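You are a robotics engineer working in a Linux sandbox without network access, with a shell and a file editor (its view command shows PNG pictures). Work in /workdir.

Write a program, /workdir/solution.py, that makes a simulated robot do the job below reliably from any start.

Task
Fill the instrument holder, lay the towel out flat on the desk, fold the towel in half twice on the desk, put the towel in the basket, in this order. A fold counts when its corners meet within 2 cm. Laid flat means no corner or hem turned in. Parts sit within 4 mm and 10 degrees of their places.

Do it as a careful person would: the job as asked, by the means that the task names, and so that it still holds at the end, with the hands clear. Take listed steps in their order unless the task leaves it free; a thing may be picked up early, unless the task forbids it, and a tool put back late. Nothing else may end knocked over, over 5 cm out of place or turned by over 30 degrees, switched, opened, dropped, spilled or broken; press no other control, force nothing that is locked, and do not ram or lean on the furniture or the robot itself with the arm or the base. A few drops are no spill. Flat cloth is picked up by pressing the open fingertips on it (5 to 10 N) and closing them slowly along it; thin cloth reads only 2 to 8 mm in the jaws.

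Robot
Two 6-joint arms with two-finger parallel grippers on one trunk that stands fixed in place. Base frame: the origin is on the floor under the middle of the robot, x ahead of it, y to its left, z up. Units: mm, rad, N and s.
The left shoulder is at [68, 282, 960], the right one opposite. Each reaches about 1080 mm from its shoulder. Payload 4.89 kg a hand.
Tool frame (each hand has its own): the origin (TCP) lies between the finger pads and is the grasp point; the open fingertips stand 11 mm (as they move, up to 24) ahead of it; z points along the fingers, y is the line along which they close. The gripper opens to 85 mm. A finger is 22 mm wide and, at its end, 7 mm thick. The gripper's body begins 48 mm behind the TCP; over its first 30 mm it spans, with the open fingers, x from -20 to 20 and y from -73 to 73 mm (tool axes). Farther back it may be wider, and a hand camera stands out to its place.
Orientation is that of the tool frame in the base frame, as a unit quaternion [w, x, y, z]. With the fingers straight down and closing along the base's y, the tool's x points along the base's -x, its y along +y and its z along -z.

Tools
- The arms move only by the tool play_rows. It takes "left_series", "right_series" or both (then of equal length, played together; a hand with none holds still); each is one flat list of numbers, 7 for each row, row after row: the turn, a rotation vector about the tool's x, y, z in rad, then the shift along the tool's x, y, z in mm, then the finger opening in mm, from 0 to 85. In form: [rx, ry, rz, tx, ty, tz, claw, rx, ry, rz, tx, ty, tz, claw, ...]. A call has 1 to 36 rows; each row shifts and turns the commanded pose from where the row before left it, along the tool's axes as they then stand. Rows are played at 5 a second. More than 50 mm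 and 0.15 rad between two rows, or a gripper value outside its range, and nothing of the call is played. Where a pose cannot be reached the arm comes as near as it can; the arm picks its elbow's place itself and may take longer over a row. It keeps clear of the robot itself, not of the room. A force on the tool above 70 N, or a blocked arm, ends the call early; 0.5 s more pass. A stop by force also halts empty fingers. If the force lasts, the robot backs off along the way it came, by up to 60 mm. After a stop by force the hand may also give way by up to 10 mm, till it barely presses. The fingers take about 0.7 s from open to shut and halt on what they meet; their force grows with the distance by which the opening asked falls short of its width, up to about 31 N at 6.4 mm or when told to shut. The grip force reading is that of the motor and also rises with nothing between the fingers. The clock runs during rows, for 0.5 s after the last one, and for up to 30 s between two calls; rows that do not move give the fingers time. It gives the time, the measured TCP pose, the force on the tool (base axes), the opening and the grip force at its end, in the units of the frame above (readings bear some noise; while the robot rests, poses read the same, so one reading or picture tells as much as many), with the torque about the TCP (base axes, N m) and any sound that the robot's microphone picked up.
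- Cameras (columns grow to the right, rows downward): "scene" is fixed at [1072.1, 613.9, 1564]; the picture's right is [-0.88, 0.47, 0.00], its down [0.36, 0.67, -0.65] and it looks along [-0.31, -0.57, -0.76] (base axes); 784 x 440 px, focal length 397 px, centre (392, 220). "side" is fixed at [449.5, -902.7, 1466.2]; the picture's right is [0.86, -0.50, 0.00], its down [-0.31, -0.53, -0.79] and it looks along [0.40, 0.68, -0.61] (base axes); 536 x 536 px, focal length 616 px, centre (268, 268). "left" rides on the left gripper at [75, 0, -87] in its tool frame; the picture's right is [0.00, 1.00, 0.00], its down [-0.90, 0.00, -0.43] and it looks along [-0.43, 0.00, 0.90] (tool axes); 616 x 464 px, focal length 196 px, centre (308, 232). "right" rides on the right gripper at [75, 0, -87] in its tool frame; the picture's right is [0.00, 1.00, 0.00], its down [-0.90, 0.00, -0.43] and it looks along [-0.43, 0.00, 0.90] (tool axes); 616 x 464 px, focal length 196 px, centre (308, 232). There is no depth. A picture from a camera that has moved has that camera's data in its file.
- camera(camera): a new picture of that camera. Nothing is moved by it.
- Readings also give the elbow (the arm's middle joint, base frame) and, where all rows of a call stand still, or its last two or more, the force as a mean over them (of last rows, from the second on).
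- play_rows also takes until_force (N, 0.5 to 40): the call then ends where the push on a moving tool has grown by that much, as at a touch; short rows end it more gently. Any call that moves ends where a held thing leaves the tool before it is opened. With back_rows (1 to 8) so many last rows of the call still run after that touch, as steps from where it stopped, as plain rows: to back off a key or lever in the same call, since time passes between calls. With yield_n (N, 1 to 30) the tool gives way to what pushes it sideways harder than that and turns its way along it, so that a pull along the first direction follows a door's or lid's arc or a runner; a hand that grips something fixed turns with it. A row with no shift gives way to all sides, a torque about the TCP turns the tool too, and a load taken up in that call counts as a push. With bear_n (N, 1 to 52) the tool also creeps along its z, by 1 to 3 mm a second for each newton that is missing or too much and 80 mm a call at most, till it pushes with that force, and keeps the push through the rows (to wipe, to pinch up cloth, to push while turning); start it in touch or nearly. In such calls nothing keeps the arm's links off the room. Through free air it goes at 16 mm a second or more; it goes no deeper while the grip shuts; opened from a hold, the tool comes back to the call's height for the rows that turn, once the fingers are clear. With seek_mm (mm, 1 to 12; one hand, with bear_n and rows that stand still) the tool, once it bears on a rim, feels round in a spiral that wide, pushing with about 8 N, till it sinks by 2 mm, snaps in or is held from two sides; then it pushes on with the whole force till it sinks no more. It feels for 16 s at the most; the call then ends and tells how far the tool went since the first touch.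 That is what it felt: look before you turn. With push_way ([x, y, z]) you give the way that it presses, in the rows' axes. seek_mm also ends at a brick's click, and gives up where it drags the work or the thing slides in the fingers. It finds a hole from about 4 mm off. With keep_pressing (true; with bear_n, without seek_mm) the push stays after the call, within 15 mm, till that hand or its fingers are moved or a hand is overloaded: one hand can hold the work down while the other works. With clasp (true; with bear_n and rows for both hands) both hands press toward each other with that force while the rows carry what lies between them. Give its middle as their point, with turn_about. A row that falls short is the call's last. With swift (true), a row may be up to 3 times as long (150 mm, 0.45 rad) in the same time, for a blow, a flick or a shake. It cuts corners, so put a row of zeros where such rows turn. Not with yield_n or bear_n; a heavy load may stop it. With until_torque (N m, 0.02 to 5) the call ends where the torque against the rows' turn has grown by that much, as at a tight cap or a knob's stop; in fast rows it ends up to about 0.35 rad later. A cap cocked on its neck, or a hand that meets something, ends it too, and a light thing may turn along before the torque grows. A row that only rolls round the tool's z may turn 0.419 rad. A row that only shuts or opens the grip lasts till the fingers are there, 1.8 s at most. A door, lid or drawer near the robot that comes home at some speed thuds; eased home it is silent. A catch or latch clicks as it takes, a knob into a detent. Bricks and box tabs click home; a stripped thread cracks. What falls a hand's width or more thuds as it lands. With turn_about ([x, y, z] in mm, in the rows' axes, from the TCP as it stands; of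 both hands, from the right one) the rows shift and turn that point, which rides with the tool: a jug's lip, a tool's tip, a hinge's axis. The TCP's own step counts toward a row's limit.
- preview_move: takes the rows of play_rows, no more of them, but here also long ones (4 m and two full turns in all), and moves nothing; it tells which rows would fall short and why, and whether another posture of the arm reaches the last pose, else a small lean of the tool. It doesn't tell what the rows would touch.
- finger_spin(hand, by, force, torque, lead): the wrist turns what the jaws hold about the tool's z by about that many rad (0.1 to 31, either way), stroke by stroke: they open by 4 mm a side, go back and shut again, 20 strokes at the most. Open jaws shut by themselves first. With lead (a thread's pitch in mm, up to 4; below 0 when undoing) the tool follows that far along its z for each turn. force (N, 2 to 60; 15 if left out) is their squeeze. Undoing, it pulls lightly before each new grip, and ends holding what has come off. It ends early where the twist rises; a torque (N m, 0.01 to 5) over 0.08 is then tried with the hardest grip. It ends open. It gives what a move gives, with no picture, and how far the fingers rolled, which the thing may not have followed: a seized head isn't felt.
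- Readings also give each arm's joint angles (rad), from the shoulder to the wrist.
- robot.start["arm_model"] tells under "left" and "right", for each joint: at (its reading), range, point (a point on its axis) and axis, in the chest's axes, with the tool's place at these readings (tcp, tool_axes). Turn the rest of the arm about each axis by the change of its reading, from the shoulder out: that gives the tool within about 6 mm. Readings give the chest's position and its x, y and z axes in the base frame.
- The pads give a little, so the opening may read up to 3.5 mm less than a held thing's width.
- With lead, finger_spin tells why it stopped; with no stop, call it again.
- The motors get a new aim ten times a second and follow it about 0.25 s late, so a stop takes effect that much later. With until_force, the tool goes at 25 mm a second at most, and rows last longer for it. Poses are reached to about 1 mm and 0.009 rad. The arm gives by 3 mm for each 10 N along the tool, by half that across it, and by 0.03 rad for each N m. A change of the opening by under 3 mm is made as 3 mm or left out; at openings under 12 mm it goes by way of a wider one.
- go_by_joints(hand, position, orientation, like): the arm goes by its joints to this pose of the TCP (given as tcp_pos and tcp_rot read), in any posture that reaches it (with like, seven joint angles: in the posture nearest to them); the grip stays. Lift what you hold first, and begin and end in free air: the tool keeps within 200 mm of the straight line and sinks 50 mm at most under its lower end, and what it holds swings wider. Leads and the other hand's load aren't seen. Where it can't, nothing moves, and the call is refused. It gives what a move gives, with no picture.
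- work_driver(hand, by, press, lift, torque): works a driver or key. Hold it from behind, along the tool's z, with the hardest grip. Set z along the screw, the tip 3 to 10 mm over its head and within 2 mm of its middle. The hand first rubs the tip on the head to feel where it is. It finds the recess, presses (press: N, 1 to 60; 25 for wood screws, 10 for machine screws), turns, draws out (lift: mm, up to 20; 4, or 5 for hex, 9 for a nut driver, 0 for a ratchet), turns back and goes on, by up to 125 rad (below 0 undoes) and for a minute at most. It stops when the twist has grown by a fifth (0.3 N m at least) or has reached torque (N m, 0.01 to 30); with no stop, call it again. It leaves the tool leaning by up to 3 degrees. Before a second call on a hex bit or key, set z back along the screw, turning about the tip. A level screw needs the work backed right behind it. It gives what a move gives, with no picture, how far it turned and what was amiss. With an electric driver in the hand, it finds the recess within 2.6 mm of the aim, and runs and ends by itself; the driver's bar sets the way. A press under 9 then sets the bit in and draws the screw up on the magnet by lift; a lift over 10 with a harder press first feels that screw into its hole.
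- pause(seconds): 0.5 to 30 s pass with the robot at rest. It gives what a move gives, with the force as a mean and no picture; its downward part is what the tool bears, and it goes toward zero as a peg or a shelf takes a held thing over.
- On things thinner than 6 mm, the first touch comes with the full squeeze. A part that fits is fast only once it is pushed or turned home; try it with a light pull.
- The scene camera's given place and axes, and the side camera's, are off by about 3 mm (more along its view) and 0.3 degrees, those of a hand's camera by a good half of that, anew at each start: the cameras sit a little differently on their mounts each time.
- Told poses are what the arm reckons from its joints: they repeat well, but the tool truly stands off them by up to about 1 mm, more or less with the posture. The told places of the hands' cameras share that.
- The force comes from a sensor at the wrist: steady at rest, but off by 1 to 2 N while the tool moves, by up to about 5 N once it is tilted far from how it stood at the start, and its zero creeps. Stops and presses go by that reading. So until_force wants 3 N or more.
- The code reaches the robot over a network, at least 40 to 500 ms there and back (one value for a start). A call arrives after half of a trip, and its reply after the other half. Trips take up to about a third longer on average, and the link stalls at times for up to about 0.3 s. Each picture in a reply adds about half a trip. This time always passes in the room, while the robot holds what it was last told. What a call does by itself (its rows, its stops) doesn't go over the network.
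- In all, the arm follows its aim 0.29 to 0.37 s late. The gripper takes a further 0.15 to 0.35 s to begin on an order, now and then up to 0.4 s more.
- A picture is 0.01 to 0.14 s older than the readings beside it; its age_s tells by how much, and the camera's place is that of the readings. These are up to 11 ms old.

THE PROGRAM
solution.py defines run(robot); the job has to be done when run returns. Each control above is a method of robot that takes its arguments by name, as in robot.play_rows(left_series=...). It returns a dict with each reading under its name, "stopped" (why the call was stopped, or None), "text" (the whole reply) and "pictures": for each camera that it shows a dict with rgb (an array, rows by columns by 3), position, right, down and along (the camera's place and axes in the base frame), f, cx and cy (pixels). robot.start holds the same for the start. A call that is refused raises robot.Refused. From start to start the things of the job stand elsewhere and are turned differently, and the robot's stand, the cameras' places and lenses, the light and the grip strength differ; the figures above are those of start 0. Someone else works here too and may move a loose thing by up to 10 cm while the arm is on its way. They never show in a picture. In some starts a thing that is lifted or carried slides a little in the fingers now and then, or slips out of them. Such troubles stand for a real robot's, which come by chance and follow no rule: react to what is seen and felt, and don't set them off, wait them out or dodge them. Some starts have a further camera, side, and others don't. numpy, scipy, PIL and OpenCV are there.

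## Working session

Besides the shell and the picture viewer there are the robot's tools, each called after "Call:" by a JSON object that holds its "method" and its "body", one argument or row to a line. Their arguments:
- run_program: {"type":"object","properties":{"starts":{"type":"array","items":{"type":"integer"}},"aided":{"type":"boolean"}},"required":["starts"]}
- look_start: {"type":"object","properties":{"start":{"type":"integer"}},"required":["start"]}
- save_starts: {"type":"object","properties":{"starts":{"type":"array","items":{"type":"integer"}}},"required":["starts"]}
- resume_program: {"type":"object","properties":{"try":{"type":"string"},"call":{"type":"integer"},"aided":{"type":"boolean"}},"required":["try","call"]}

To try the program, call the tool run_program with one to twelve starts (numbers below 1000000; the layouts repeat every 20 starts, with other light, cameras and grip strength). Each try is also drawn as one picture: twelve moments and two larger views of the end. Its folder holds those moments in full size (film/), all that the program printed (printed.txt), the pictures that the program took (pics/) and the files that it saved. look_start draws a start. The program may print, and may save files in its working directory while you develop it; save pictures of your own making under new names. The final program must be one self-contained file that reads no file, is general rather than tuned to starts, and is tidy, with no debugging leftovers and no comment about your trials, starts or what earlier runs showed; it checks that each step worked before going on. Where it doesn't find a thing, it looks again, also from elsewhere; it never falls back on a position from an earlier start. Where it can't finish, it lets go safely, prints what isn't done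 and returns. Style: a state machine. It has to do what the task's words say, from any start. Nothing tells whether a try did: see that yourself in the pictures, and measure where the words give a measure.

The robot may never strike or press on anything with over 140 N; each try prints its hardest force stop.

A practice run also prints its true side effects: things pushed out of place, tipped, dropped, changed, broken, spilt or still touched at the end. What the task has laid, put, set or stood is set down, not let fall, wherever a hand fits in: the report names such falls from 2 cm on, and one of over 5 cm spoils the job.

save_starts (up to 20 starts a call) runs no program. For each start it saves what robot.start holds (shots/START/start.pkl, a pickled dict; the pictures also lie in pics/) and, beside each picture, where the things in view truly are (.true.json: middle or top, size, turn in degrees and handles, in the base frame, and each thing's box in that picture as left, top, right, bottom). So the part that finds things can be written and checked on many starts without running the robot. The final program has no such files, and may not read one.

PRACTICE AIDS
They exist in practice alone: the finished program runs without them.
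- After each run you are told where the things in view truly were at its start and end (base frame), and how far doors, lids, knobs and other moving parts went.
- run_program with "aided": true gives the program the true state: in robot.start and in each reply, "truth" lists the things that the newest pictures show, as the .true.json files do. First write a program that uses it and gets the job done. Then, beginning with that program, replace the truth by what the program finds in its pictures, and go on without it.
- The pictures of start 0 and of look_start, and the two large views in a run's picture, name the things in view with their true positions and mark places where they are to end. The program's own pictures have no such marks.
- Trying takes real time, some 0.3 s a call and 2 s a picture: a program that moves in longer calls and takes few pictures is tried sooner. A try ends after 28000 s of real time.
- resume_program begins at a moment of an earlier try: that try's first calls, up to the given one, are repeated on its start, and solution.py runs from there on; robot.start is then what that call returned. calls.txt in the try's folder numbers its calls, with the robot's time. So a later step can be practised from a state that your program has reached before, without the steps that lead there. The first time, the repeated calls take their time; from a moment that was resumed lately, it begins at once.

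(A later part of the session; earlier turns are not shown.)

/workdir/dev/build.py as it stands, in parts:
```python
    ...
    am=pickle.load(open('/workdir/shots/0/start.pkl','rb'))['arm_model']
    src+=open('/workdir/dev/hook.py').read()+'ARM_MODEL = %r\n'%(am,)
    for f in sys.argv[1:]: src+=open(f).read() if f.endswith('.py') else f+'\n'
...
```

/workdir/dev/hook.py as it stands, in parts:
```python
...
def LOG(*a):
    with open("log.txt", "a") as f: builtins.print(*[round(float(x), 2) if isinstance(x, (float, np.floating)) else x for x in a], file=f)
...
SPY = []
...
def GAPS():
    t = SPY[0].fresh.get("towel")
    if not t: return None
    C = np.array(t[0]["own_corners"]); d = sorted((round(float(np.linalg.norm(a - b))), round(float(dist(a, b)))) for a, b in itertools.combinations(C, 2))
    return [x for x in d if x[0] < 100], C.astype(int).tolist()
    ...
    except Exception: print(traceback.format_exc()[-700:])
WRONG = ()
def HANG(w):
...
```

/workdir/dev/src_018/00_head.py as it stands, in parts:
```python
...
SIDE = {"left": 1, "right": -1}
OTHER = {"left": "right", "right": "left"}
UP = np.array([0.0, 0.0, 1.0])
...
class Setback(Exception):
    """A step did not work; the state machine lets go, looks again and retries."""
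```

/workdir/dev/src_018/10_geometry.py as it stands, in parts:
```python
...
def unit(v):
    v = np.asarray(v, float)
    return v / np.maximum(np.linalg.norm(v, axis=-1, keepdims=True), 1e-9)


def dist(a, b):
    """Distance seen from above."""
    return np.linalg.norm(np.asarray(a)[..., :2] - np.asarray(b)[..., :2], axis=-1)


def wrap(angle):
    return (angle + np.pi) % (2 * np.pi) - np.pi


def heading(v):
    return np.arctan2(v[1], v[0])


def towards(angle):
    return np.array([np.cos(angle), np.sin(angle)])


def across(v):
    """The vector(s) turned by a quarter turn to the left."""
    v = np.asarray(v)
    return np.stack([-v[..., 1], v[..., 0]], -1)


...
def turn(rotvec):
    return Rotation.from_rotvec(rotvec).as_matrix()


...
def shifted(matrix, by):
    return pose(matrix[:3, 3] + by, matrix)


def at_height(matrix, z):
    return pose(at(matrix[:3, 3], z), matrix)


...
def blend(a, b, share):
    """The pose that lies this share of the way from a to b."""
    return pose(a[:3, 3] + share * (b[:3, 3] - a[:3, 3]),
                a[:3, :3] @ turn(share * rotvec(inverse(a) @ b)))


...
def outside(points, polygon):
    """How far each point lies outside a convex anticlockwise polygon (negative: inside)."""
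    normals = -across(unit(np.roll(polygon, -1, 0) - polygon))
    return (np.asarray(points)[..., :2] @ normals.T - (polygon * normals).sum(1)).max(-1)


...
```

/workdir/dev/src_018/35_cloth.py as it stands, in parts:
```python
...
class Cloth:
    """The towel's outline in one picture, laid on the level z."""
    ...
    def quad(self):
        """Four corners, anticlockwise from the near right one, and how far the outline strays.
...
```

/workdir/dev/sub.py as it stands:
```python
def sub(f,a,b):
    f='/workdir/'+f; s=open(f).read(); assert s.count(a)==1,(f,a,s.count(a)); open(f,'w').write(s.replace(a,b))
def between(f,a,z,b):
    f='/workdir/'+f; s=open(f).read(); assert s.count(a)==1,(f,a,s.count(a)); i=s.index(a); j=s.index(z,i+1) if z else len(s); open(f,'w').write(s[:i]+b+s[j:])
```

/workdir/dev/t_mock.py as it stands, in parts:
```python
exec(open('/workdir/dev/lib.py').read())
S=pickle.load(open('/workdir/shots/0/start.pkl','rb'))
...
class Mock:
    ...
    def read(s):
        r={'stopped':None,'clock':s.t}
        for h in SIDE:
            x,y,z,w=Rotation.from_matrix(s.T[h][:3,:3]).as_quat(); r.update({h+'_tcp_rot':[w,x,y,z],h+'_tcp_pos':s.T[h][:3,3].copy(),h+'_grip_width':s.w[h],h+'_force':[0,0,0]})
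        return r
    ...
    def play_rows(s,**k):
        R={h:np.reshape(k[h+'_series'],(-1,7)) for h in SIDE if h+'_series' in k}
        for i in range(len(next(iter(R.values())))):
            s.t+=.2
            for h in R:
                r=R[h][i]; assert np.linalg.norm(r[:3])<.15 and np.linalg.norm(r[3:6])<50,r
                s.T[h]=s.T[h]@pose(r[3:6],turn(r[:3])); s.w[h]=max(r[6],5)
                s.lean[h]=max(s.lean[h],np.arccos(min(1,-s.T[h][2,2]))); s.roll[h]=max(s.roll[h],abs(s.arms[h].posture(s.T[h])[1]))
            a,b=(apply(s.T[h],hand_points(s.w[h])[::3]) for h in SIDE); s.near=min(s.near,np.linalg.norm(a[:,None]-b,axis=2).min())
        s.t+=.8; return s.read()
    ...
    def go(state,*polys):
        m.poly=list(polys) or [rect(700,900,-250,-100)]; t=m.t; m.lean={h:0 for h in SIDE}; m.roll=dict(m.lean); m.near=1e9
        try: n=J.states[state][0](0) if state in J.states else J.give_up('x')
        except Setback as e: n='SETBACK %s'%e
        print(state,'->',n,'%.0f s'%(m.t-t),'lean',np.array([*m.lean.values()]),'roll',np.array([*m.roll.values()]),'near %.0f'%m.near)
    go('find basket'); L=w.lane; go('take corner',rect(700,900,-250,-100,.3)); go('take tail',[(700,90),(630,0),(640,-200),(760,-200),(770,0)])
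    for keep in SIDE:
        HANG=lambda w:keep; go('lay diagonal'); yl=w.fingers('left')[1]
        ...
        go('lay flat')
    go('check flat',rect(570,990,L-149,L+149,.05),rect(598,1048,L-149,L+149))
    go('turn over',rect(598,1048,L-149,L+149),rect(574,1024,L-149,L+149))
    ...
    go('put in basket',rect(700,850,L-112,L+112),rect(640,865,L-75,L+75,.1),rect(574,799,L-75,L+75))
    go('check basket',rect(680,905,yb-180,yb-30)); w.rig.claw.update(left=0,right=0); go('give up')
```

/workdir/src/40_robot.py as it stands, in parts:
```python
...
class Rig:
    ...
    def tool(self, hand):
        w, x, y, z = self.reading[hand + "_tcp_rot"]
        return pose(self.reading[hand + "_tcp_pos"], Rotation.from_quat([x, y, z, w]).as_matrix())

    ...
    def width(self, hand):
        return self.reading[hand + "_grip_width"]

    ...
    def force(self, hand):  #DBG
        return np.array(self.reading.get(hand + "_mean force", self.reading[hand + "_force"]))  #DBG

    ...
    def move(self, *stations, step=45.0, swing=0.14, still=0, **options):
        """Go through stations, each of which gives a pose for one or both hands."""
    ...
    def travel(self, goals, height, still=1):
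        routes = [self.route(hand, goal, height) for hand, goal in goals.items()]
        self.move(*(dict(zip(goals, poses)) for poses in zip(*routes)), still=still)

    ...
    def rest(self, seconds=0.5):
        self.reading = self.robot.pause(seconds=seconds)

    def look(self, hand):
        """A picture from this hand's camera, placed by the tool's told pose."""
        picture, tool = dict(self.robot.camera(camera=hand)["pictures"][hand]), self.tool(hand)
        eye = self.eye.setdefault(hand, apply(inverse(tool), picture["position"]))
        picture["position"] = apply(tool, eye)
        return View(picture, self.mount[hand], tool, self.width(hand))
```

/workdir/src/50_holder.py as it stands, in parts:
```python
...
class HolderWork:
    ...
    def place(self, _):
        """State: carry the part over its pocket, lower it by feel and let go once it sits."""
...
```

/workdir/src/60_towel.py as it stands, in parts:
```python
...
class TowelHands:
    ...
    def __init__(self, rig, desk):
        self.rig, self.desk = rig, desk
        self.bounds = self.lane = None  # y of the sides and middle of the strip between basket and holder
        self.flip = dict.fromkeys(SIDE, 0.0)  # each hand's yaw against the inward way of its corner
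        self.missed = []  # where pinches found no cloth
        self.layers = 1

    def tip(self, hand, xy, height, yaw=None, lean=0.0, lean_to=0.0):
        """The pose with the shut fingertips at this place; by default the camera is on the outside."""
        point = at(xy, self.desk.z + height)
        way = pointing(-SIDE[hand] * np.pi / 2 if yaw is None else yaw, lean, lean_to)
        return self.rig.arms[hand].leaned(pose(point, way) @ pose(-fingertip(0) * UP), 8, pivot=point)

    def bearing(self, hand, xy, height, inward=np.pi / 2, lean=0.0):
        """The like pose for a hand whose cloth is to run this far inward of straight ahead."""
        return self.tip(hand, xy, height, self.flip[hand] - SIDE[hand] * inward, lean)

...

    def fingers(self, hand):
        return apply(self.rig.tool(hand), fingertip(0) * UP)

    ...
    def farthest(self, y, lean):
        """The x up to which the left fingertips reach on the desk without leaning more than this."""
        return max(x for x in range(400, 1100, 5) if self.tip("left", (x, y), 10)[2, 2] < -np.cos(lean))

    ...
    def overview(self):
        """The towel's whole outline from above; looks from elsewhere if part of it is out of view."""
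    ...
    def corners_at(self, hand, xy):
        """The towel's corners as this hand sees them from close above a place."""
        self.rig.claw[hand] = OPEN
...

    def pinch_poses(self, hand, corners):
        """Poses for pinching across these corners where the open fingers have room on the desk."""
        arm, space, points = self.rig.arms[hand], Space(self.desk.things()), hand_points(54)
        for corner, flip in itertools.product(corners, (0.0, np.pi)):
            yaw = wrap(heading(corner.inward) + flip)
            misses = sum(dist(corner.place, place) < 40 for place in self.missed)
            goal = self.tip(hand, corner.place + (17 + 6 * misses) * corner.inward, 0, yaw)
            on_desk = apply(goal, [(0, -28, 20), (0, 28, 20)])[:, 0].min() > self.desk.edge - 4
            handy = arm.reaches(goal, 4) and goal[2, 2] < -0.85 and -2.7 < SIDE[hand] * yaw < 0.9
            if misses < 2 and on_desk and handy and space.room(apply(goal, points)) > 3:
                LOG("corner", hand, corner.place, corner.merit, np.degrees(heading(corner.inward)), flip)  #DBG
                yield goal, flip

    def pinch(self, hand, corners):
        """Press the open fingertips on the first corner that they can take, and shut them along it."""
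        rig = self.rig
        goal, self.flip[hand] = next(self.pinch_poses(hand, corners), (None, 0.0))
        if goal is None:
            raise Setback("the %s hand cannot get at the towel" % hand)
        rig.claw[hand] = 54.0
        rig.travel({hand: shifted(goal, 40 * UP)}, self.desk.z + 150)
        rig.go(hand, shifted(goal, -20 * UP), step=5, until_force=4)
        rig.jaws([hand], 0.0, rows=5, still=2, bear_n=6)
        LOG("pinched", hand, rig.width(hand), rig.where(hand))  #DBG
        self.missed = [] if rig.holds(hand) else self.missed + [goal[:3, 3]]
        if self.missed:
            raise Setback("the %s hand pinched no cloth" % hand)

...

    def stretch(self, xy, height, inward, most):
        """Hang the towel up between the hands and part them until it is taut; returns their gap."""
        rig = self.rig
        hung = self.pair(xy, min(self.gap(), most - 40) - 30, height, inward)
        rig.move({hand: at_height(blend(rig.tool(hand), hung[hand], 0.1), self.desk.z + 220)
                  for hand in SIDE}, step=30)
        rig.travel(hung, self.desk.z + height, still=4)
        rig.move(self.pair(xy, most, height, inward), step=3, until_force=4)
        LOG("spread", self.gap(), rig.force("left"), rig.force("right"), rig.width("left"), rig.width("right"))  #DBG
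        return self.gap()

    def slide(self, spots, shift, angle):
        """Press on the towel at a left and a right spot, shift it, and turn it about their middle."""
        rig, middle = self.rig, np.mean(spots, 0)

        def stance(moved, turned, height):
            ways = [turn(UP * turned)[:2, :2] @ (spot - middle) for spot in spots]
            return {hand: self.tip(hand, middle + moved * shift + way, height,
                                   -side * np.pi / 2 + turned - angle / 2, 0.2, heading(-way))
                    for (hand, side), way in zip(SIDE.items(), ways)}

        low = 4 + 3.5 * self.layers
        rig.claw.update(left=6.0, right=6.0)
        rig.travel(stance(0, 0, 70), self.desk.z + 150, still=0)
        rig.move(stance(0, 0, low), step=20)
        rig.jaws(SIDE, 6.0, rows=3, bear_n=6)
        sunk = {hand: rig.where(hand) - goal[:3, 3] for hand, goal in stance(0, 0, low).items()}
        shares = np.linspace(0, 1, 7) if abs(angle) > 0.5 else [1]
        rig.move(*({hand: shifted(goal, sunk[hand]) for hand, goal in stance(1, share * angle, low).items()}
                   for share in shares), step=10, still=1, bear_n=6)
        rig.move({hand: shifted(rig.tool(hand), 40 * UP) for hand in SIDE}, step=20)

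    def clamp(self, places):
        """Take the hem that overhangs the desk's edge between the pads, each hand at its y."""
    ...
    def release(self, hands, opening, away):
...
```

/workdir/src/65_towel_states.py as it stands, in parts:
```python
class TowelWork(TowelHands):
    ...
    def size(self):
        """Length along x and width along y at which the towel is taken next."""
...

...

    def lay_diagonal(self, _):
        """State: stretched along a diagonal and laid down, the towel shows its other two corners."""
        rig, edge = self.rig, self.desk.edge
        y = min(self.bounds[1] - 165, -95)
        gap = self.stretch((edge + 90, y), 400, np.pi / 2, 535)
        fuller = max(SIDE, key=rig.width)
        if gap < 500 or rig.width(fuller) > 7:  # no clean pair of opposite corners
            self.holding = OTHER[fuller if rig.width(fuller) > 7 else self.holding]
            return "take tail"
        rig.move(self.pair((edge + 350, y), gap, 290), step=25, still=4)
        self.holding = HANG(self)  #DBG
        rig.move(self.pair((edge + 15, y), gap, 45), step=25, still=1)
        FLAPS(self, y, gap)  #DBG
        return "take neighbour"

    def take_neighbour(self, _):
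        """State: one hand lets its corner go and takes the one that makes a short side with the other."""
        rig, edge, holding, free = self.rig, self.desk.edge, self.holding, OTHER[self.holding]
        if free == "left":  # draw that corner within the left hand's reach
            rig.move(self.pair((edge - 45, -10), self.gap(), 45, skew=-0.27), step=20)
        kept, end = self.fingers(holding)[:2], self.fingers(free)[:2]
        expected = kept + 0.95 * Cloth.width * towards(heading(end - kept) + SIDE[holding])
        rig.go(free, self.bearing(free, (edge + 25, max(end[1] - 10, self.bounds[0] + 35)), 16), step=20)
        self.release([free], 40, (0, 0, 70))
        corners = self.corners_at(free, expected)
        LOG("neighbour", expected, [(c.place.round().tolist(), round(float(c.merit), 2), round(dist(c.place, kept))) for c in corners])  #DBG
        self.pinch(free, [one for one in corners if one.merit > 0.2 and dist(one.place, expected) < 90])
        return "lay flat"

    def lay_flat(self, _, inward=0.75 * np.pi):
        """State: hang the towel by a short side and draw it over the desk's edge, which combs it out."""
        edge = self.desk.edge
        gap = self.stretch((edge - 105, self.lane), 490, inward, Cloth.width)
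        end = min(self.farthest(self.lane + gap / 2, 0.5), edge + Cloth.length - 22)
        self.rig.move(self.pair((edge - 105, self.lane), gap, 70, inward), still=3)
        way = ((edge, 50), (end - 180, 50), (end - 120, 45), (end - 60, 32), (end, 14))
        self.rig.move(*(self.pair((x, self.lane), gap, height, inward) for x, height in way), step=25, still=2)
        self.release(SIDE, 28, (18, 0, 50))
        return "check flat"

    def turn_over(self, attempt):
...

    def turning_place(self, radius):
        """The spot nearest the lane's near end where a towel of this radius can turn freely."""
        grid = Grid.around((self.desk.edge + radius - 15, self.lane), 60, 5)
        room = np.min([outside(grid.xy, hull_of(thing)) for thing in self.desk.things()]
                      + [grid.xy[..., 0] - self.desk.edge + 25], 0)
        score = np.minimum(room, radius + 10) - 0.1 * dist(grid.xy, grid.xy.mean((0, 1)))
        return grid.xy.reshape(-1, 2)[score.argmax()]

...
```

View /workdir/v/a.png

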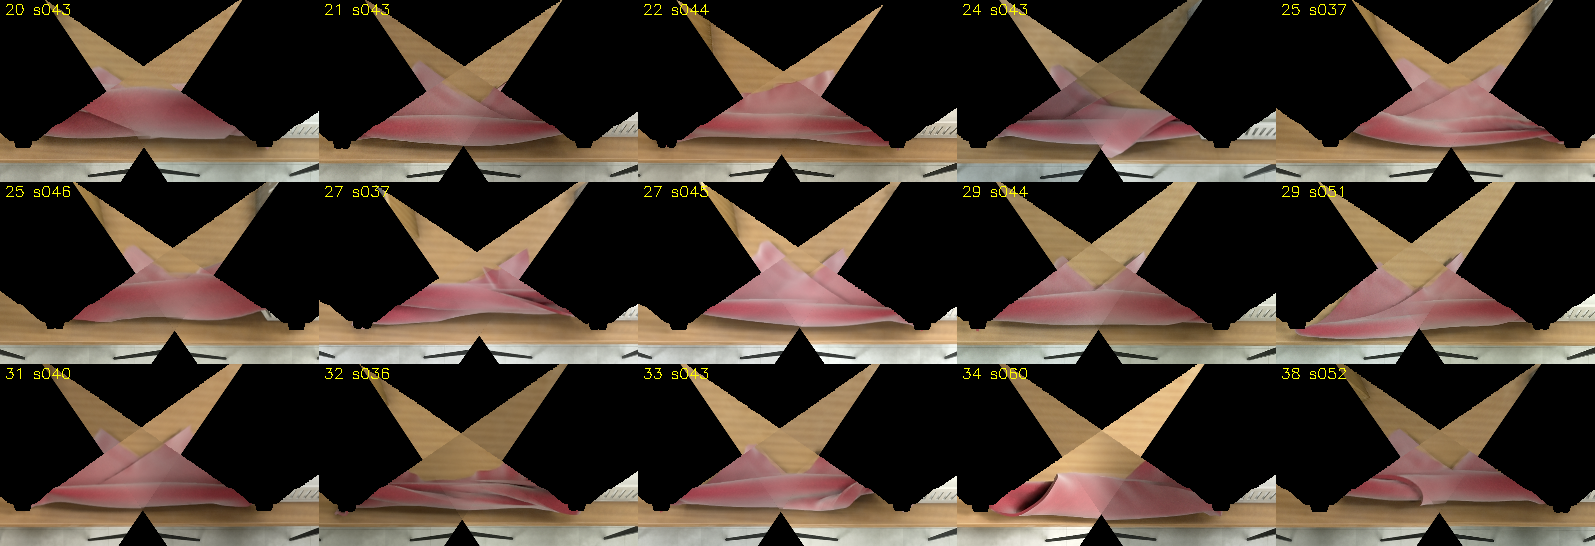

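View /workdir/v/b.png

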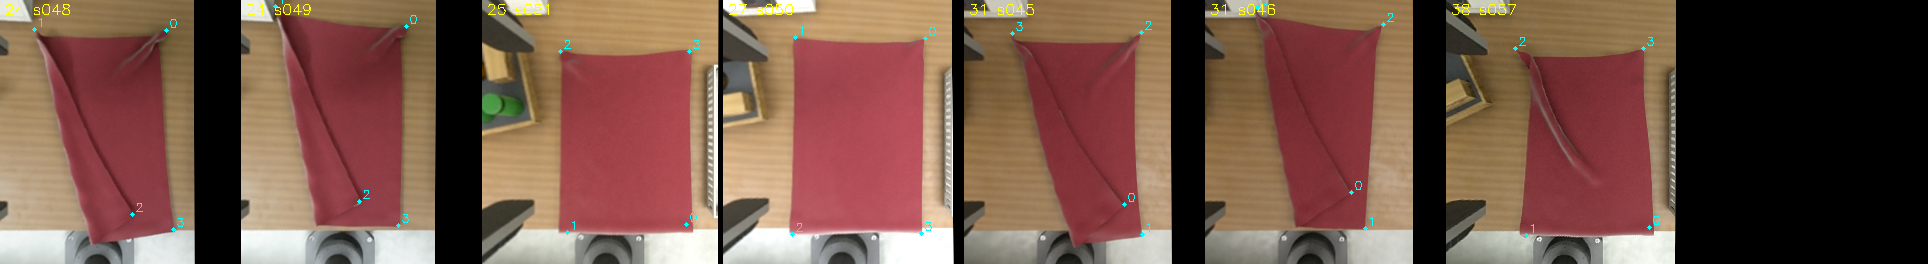

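```bash
cd /workdir
python3 - <<'E'
import sys; sys.path.insert(0,'/workdir/dev')
from sub import *
f='src/60_towel.py'
sub(f,'''        self.flip = dict.fromkeys(SIDE, 0.0)  # each hand's yaw against the inward way of its corner
''','''        self.yaw = {}  # at which each hand's corner opens towards the other hand
''')
between(f,'    def bearing(','    def fingers(','''    def bearing(self, hand, xy, height, turned=0.0, lean=0.0):
        """The like pose for a hand that holds a corner."""
        return self.tip(hand, xy, height, self.yaw[hand] + turned, lean)

    def pair(self, xy, gap, height, turned=(0.0, 0.0), lean=0.0, skew=0.0):
        """Such poses for both hands, side by side, with the middle between them at xy."""
        return {hand: self.bearing(hand, xy + side * gap / 2 * across(towards(skew)), height, own + skew, lean)
                for (hand, side), own in zip(SIDE.items(), turned)}

''')
sub(f,'''                yield goal, flip
''','''                yield goal, flip - SIDE[hand] * np.pi / 2
''')
sub(f,'goal, self.flip[hand] = next','goal, self.yaw[hand] = next')
sub(f,'''        self.flip = dict.fromkeys(SIDE, 0.0)
        rig.claw''','''        self.yaw = {hand: -side * np.pi / 2 for hand, side in SIDE.items()}
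        rig.claw''')
between(f,'    def stretch(','    def slide(','''    def hoist(self, xy, gap, height, turned=(0.0, 0.0)):
        """Lift the towel with both hands until it hangs slack between them."""
        rig, hung = self.rig, self.pair(xy, min(self.gap() - 30, gap), height, turned)
        rig.move({hand: at_height(blend(rig.tool(hand), hung[hand], 0.1), self.desk.z + 220)
                  for hand in SIDE}, step=30)
        rig.travel(hung, self.desk.z + height, still=4)

    def stretch(self, most):
        """Part the hands until the cloth between them is taut; returns their gap."""
        rig, way = self.rig, np.array([0, most - self.gap(), 0]) / 2
        rig.move({hand: shifted(rig.tool(hand), side * way) for hand, side in SIDE.items()},
                 step=3, until_force=4)
        LOG("spread", self.gap(), rig.force("left"), rig.force("right"), rig.width("left"), rig.width("right"))  #DBG
        return self.gap()

''')
f='src/65_towel_states.py'
between(f,'    def lay_diagonal(','    def turning_place(','''    def lay_diagonal(self, _):
        """State: drawn onto the desk by a diagonal, the towel shows its other two corners."""
        rig, edge = self.rig, self.desk.edge
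        left = np.array([edge + 165, self.bounds[0] + 480])
        self.hoist((edge - 105, left[1] - 230), 460, 400)
        gap, fuller = self.stretch(538), max(SIDE, key=rig.width)
        if gap < 500 or rig.width(fuller) > 7:  # no clean pair of opposite corners
            self.holding = OTHER[fuller if rig.width(fuller) > 7 else self.holding]
            return "take tail"
        rig.move(self.pair((edge - 105, left[1] - 230), gap, 70), still=3)
        right = left + gap * towards(-1.12)
        rig.move({"left": self.bearing("left", (edge - 20, left[1]), 60),
                  "right": self.bearing("right", (edge - 20, left[1]) + gap * towards(-1.4), 60)},
                 {"left": self.bearing("left", left, 85), "right": self.bearing("right", right, 70)}, step=25)
        rig.go("right", self.bearing("right", right + (-10, 25), 16), step=20)
        self.release(["right"], 40, (0, 0, 70))
        return "take neighbour"

    def take_neighbour(self, _):
        """State: the right hand takes the corner that makes a short side with the left hand's."""
        rig, edge, left = self.rig, self.desk.edge, self.fingers("left")
        for _ in range(2):
            corners = self.corners_at("right", (edge + 70, left[1] - 260))
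            LOG("neighbour", [(c.place.round().tolist(), round(float(c.merit), 2), round(dist(c.place, left))) for c in corners])  #DBG
            corners = [corner for corner in corners if corner.merit > 0.3 and corner.place[0] > edge + 3
                       and 190 < dist(corner.place, left) < 310]
            if corners:
                self.pinch("right", corners)
                return "lay flat"
            rig.go("left", shifted(rig.tool("left"), (15, 0, 45)), step=15, still=1)
        raise Setback("the towel's next corner does not show")

    def lay_flat(self, _, turned=(0.8, -0.8)):
        """State: hang the towel by a short side and draw it over the desk's edge, which combs it out."""
        edge = self.desk.edge
        self.hoist((edge - 105, self.lane), 228, 490, turned)
        turned = SCAN(self, turned)  #DBG
        gap = self.stretch(Cloth.width)
        end = min(self.farthest(self.lane + gap / 2, 0.5), edge + Cloth.length - 22)
        self.rig.move(self.pair((edge - 105, self.lane), gap, 70, turned), still=3)
        way = ((edge, 50), (end - 180, 50), (end - 120, 45), (end - 60, 32), (end, 14))
        self.rig.move(*(self.pair((x, self.lane), gap, height, turned) for x, height in way), step=25, still=2)
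        self.release(SIDE, 28, (18, 0, 50))
        return "check flat"

    def turn_over(self, attempt):
        """State: clamp the near corners, which lie well, and lay the towel out anew from those."""
        corners = self.square_up()
        self.clamp({"left": corners[3, 1] - self.inset, "right": corners[0, 1] + self.inset})
        return self.lay_flat(attempt, turned=(0.0, 0.0))

    def check_flat(self, _):
        """State: slide the towel wholly onto the desk and see that it lies as a full rectangle."""
        edge = self.desk.edge
        for _ in range(5):
            cloth = self.overview()
            corners, missing, stray = cloth.quad()
            short = 2 * self.size() - dist(corners, np.roll(corners, -1, 0))
            LOG("flat?", corners.round().tolist(), short, missing, stray, cloth.area / Cloth.length / Cloth.width)  #DBG
            if corners[:, 0].min() > edge - 4 and abs(short).max() < 16 and max(*missing, stray) < 13:
                return "fold"
            if short[3] > 70 or cloth.area < 0.6 * Cloth.length * Cloth.width:
                break
            if corners[:, 0].min() > edge + 1 or short[[0, 2]].max() < 16 and corners[:, 0].min() > edge - 4:
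                if abs(short[3]) < 30 and missing[[0, 3]].max() < 14:
                    return "turn over"
                break
            far, along = corners[1:3].mean(0), unit(corners[1:3].sum(0) - corners[[0, 3]].sum(0))
            shift = np.clip(edge + Cloth.length + 8 - far[0], 10, 70)
            middle = far - along * max(far[0] + shift - self.farthest(self.lane + 115, 0.5), 40)
            self.slide([middle + 115 * side * across(along) for side in (1, -1)],
                       np.array([shift, self.lane - middle[1]]), -heading(along))
        raise Setback("the towel does not lie flat")

    def square_up(self):
        """Turn and slide the towel until its near hem overhangs the edge evenly; returns its corners."""
        edge, length = self.desk.edge, 0
        for attempt in range(7):
            corners = self.overview().quad()[0]
            middle, sides = corners.mean(0), np.roll(corners, -1, 0) - corners
            LOG("square", corners.round().tolist(), GAPS())  #DBG
            along = max(sides[0] - sides[2], sides[1] - sides[3], key=np.linalg.norm) / 2
            angle, length = (0.6 - heading(along)) % np.pi - 0.6, length or np.linalg.norm(along)
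            if abs(angle) > 0.5:
                shift = self.turning_place(dist(corners, middle).max()) - middle
            else:
                hanging = max(length - 8 - np.linalg.norm(along), 0)  # out of sight, down the desk's edge
                hem = corners[[3, 0]] - hanging * unit(along)
                if abs(hem[:, 0] - edge + self.overhang).max() < 4 + attempt and abs(middle[1] - self.lane) < 30:
                    return corners
                angle = wrap(np.pi / 2 - heading(hem[0] - hem[1]))
                middle = hem.mean(0) + (90 + hanging) * unit(along)
                shift = (edge - self.overhang, self.lane) - middle - turn(UP * angle)[:2, :2] @ (hem.mean(0) - middle)
            way = towards(np.pi / 2 - angle / 2) if abs(angle) > 0.5 else across(unit(along))
            radius = max([r for r in range(60, 130, 5) if outside(middle + r * way, corners) < -22], default=60)
            self.slide([middle + radius * way, middle - radius * way], shift, angle)
        raise Setback("the towel does not slide into place")

''')
between('dev/hook.py','WRONG = ()',None,'''def SCAN(w, turned):
    if not any(turned): return turned
    xy = (w.desk.edge - 105, w.lane); res = {}
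    def test(t):
        w.rig.move(w.pair(xy, 225, 490, t), still=5); gap = w.stretch(300); w.rig.rest(1.0)
        for h in SIDE: w.rig.look(h); LOG("hung")
        C = np.array(SPY[0].truth["towel"][0]["own_corners"]); tips = C[np.argsort(C[:, 2])[:2]]; tips = tips[np.argsort(-tips[:, 1])] - (*xy, 0)
        LOG("scan", t, round(gap), tips.astype(int).tolist()); res[t] = tips[0, 1] - tips[1, 1] + gap
        w.rig.move(w.pair(xy, 225, 490, t))
    for t in ((0.8, -0.8), (-0.8, -0.8), (-1.5, -1.5), (1.5, -1.5)): test(t)
    best = max(res, key=res.get); test(best)
    return best
''')
E
cd dev; python3 - <<'E'
s=open('t_mock.py').read()
a=s.index("    for keep in SIDE:"); b=s.index("    go('check flat'")
s=s[:a]+'''    for t in ((.8,-.8),(-1.5,-1.5),(1.5,-1.5)):
        SCAN=lambda w,_:t if any(_) else _; w.yaw['right']=np.pi/2; go('lay diagonal'); yl=w.fingers('left')[1]
        go('take neighbour',[(760,yl),(660,yl-230),(990,yl-470)])
        go('lay flat')
'''+s[b:]
s=s.replace("s.w[h]=max(r[6],5)","s.w[h]=max(r[6],5)+.1; assert 0<=r[6]<=85").replace("go('give up')","go('give up'); go('recover towel')")
open('t_mock.py','w').write(s)
E
python3 t_mock.py | head -22; python3 build.py 'LIMIT = 720'
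```

```text
find basket -> take corner 5 s lean [0 0] roll [0.   0.25] near 475
take corner -> take tail 13 s lean [0. 0.] roll [1.37 2.59] near 176
take tail -> lay diagonal 29 s lean [0.  0.6] roll [1.65 2.58] near 144
lay diagonal -> take neighbour 25 s lean [0.  0.1] roll [1.34 1.8 ] near 201
take neighbour -> lay flat 13 s lean [0.   0.08] roll [0.   1.64] near 96
lay flat -> check flat 23 s lean [0.56 0.12] roll [1.32 0.88] near 81
lay diagonal -> take tail 18 s lean [0.65 0.31] roll [1.28 1.8 ] near 111
take neighbour -> lay flat 13 s lean [0. 0.] roll [0.  1.8] near 213
lay flat -> check flat 24 s lean [0.56 0.12] roll [2.75 0.88] near 82
lay diagonal -> take tail 18 s lean [0.65 0.31] roll [2.72 1.8 ] near 108
take neighbour -> lay flat 13 s lean [0. 0.] roll [0.  1.8] near 213
lay flat -> check flat 22 s lean [0.56 0.12] roll [1.27 0.88] near 82
check flat -> fold 17 s lean [0.58 0.2 ] roll [1.37 1.67] near 137
turn over -> check flat 42 s lean [0.8 0.8] roll [1.37 1.7 ] near 69
fold -> check fold 36 s lean [0.8 0.8] roll [1.37 1.7 ] near 99
check fold -> fold 3 s lean [0.14 0.  ] roll [1.37 1.6 ] near 107
fold -> check fold 49 s lean [0.8 0.8] roll [2.   2.39] near 24
put in basket -> check basket 57 s lean [0.25 0.8 ] roll [1.94 2.35] near 24
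check basket -> done 3 s lean [0.   0.45] roll [0.  1.9] near 416
Gave up at 'x'. Not done: fill the holder; lay the towel flat and fold it twice; put the towel in the basket.
give up -> None 25 s lean [0.  0.1] roll [1.65 1.74] near 246
recover towel -> find basket 6 s lean [0 0] roll [1.65 1.44] near 376
1809 lines
```

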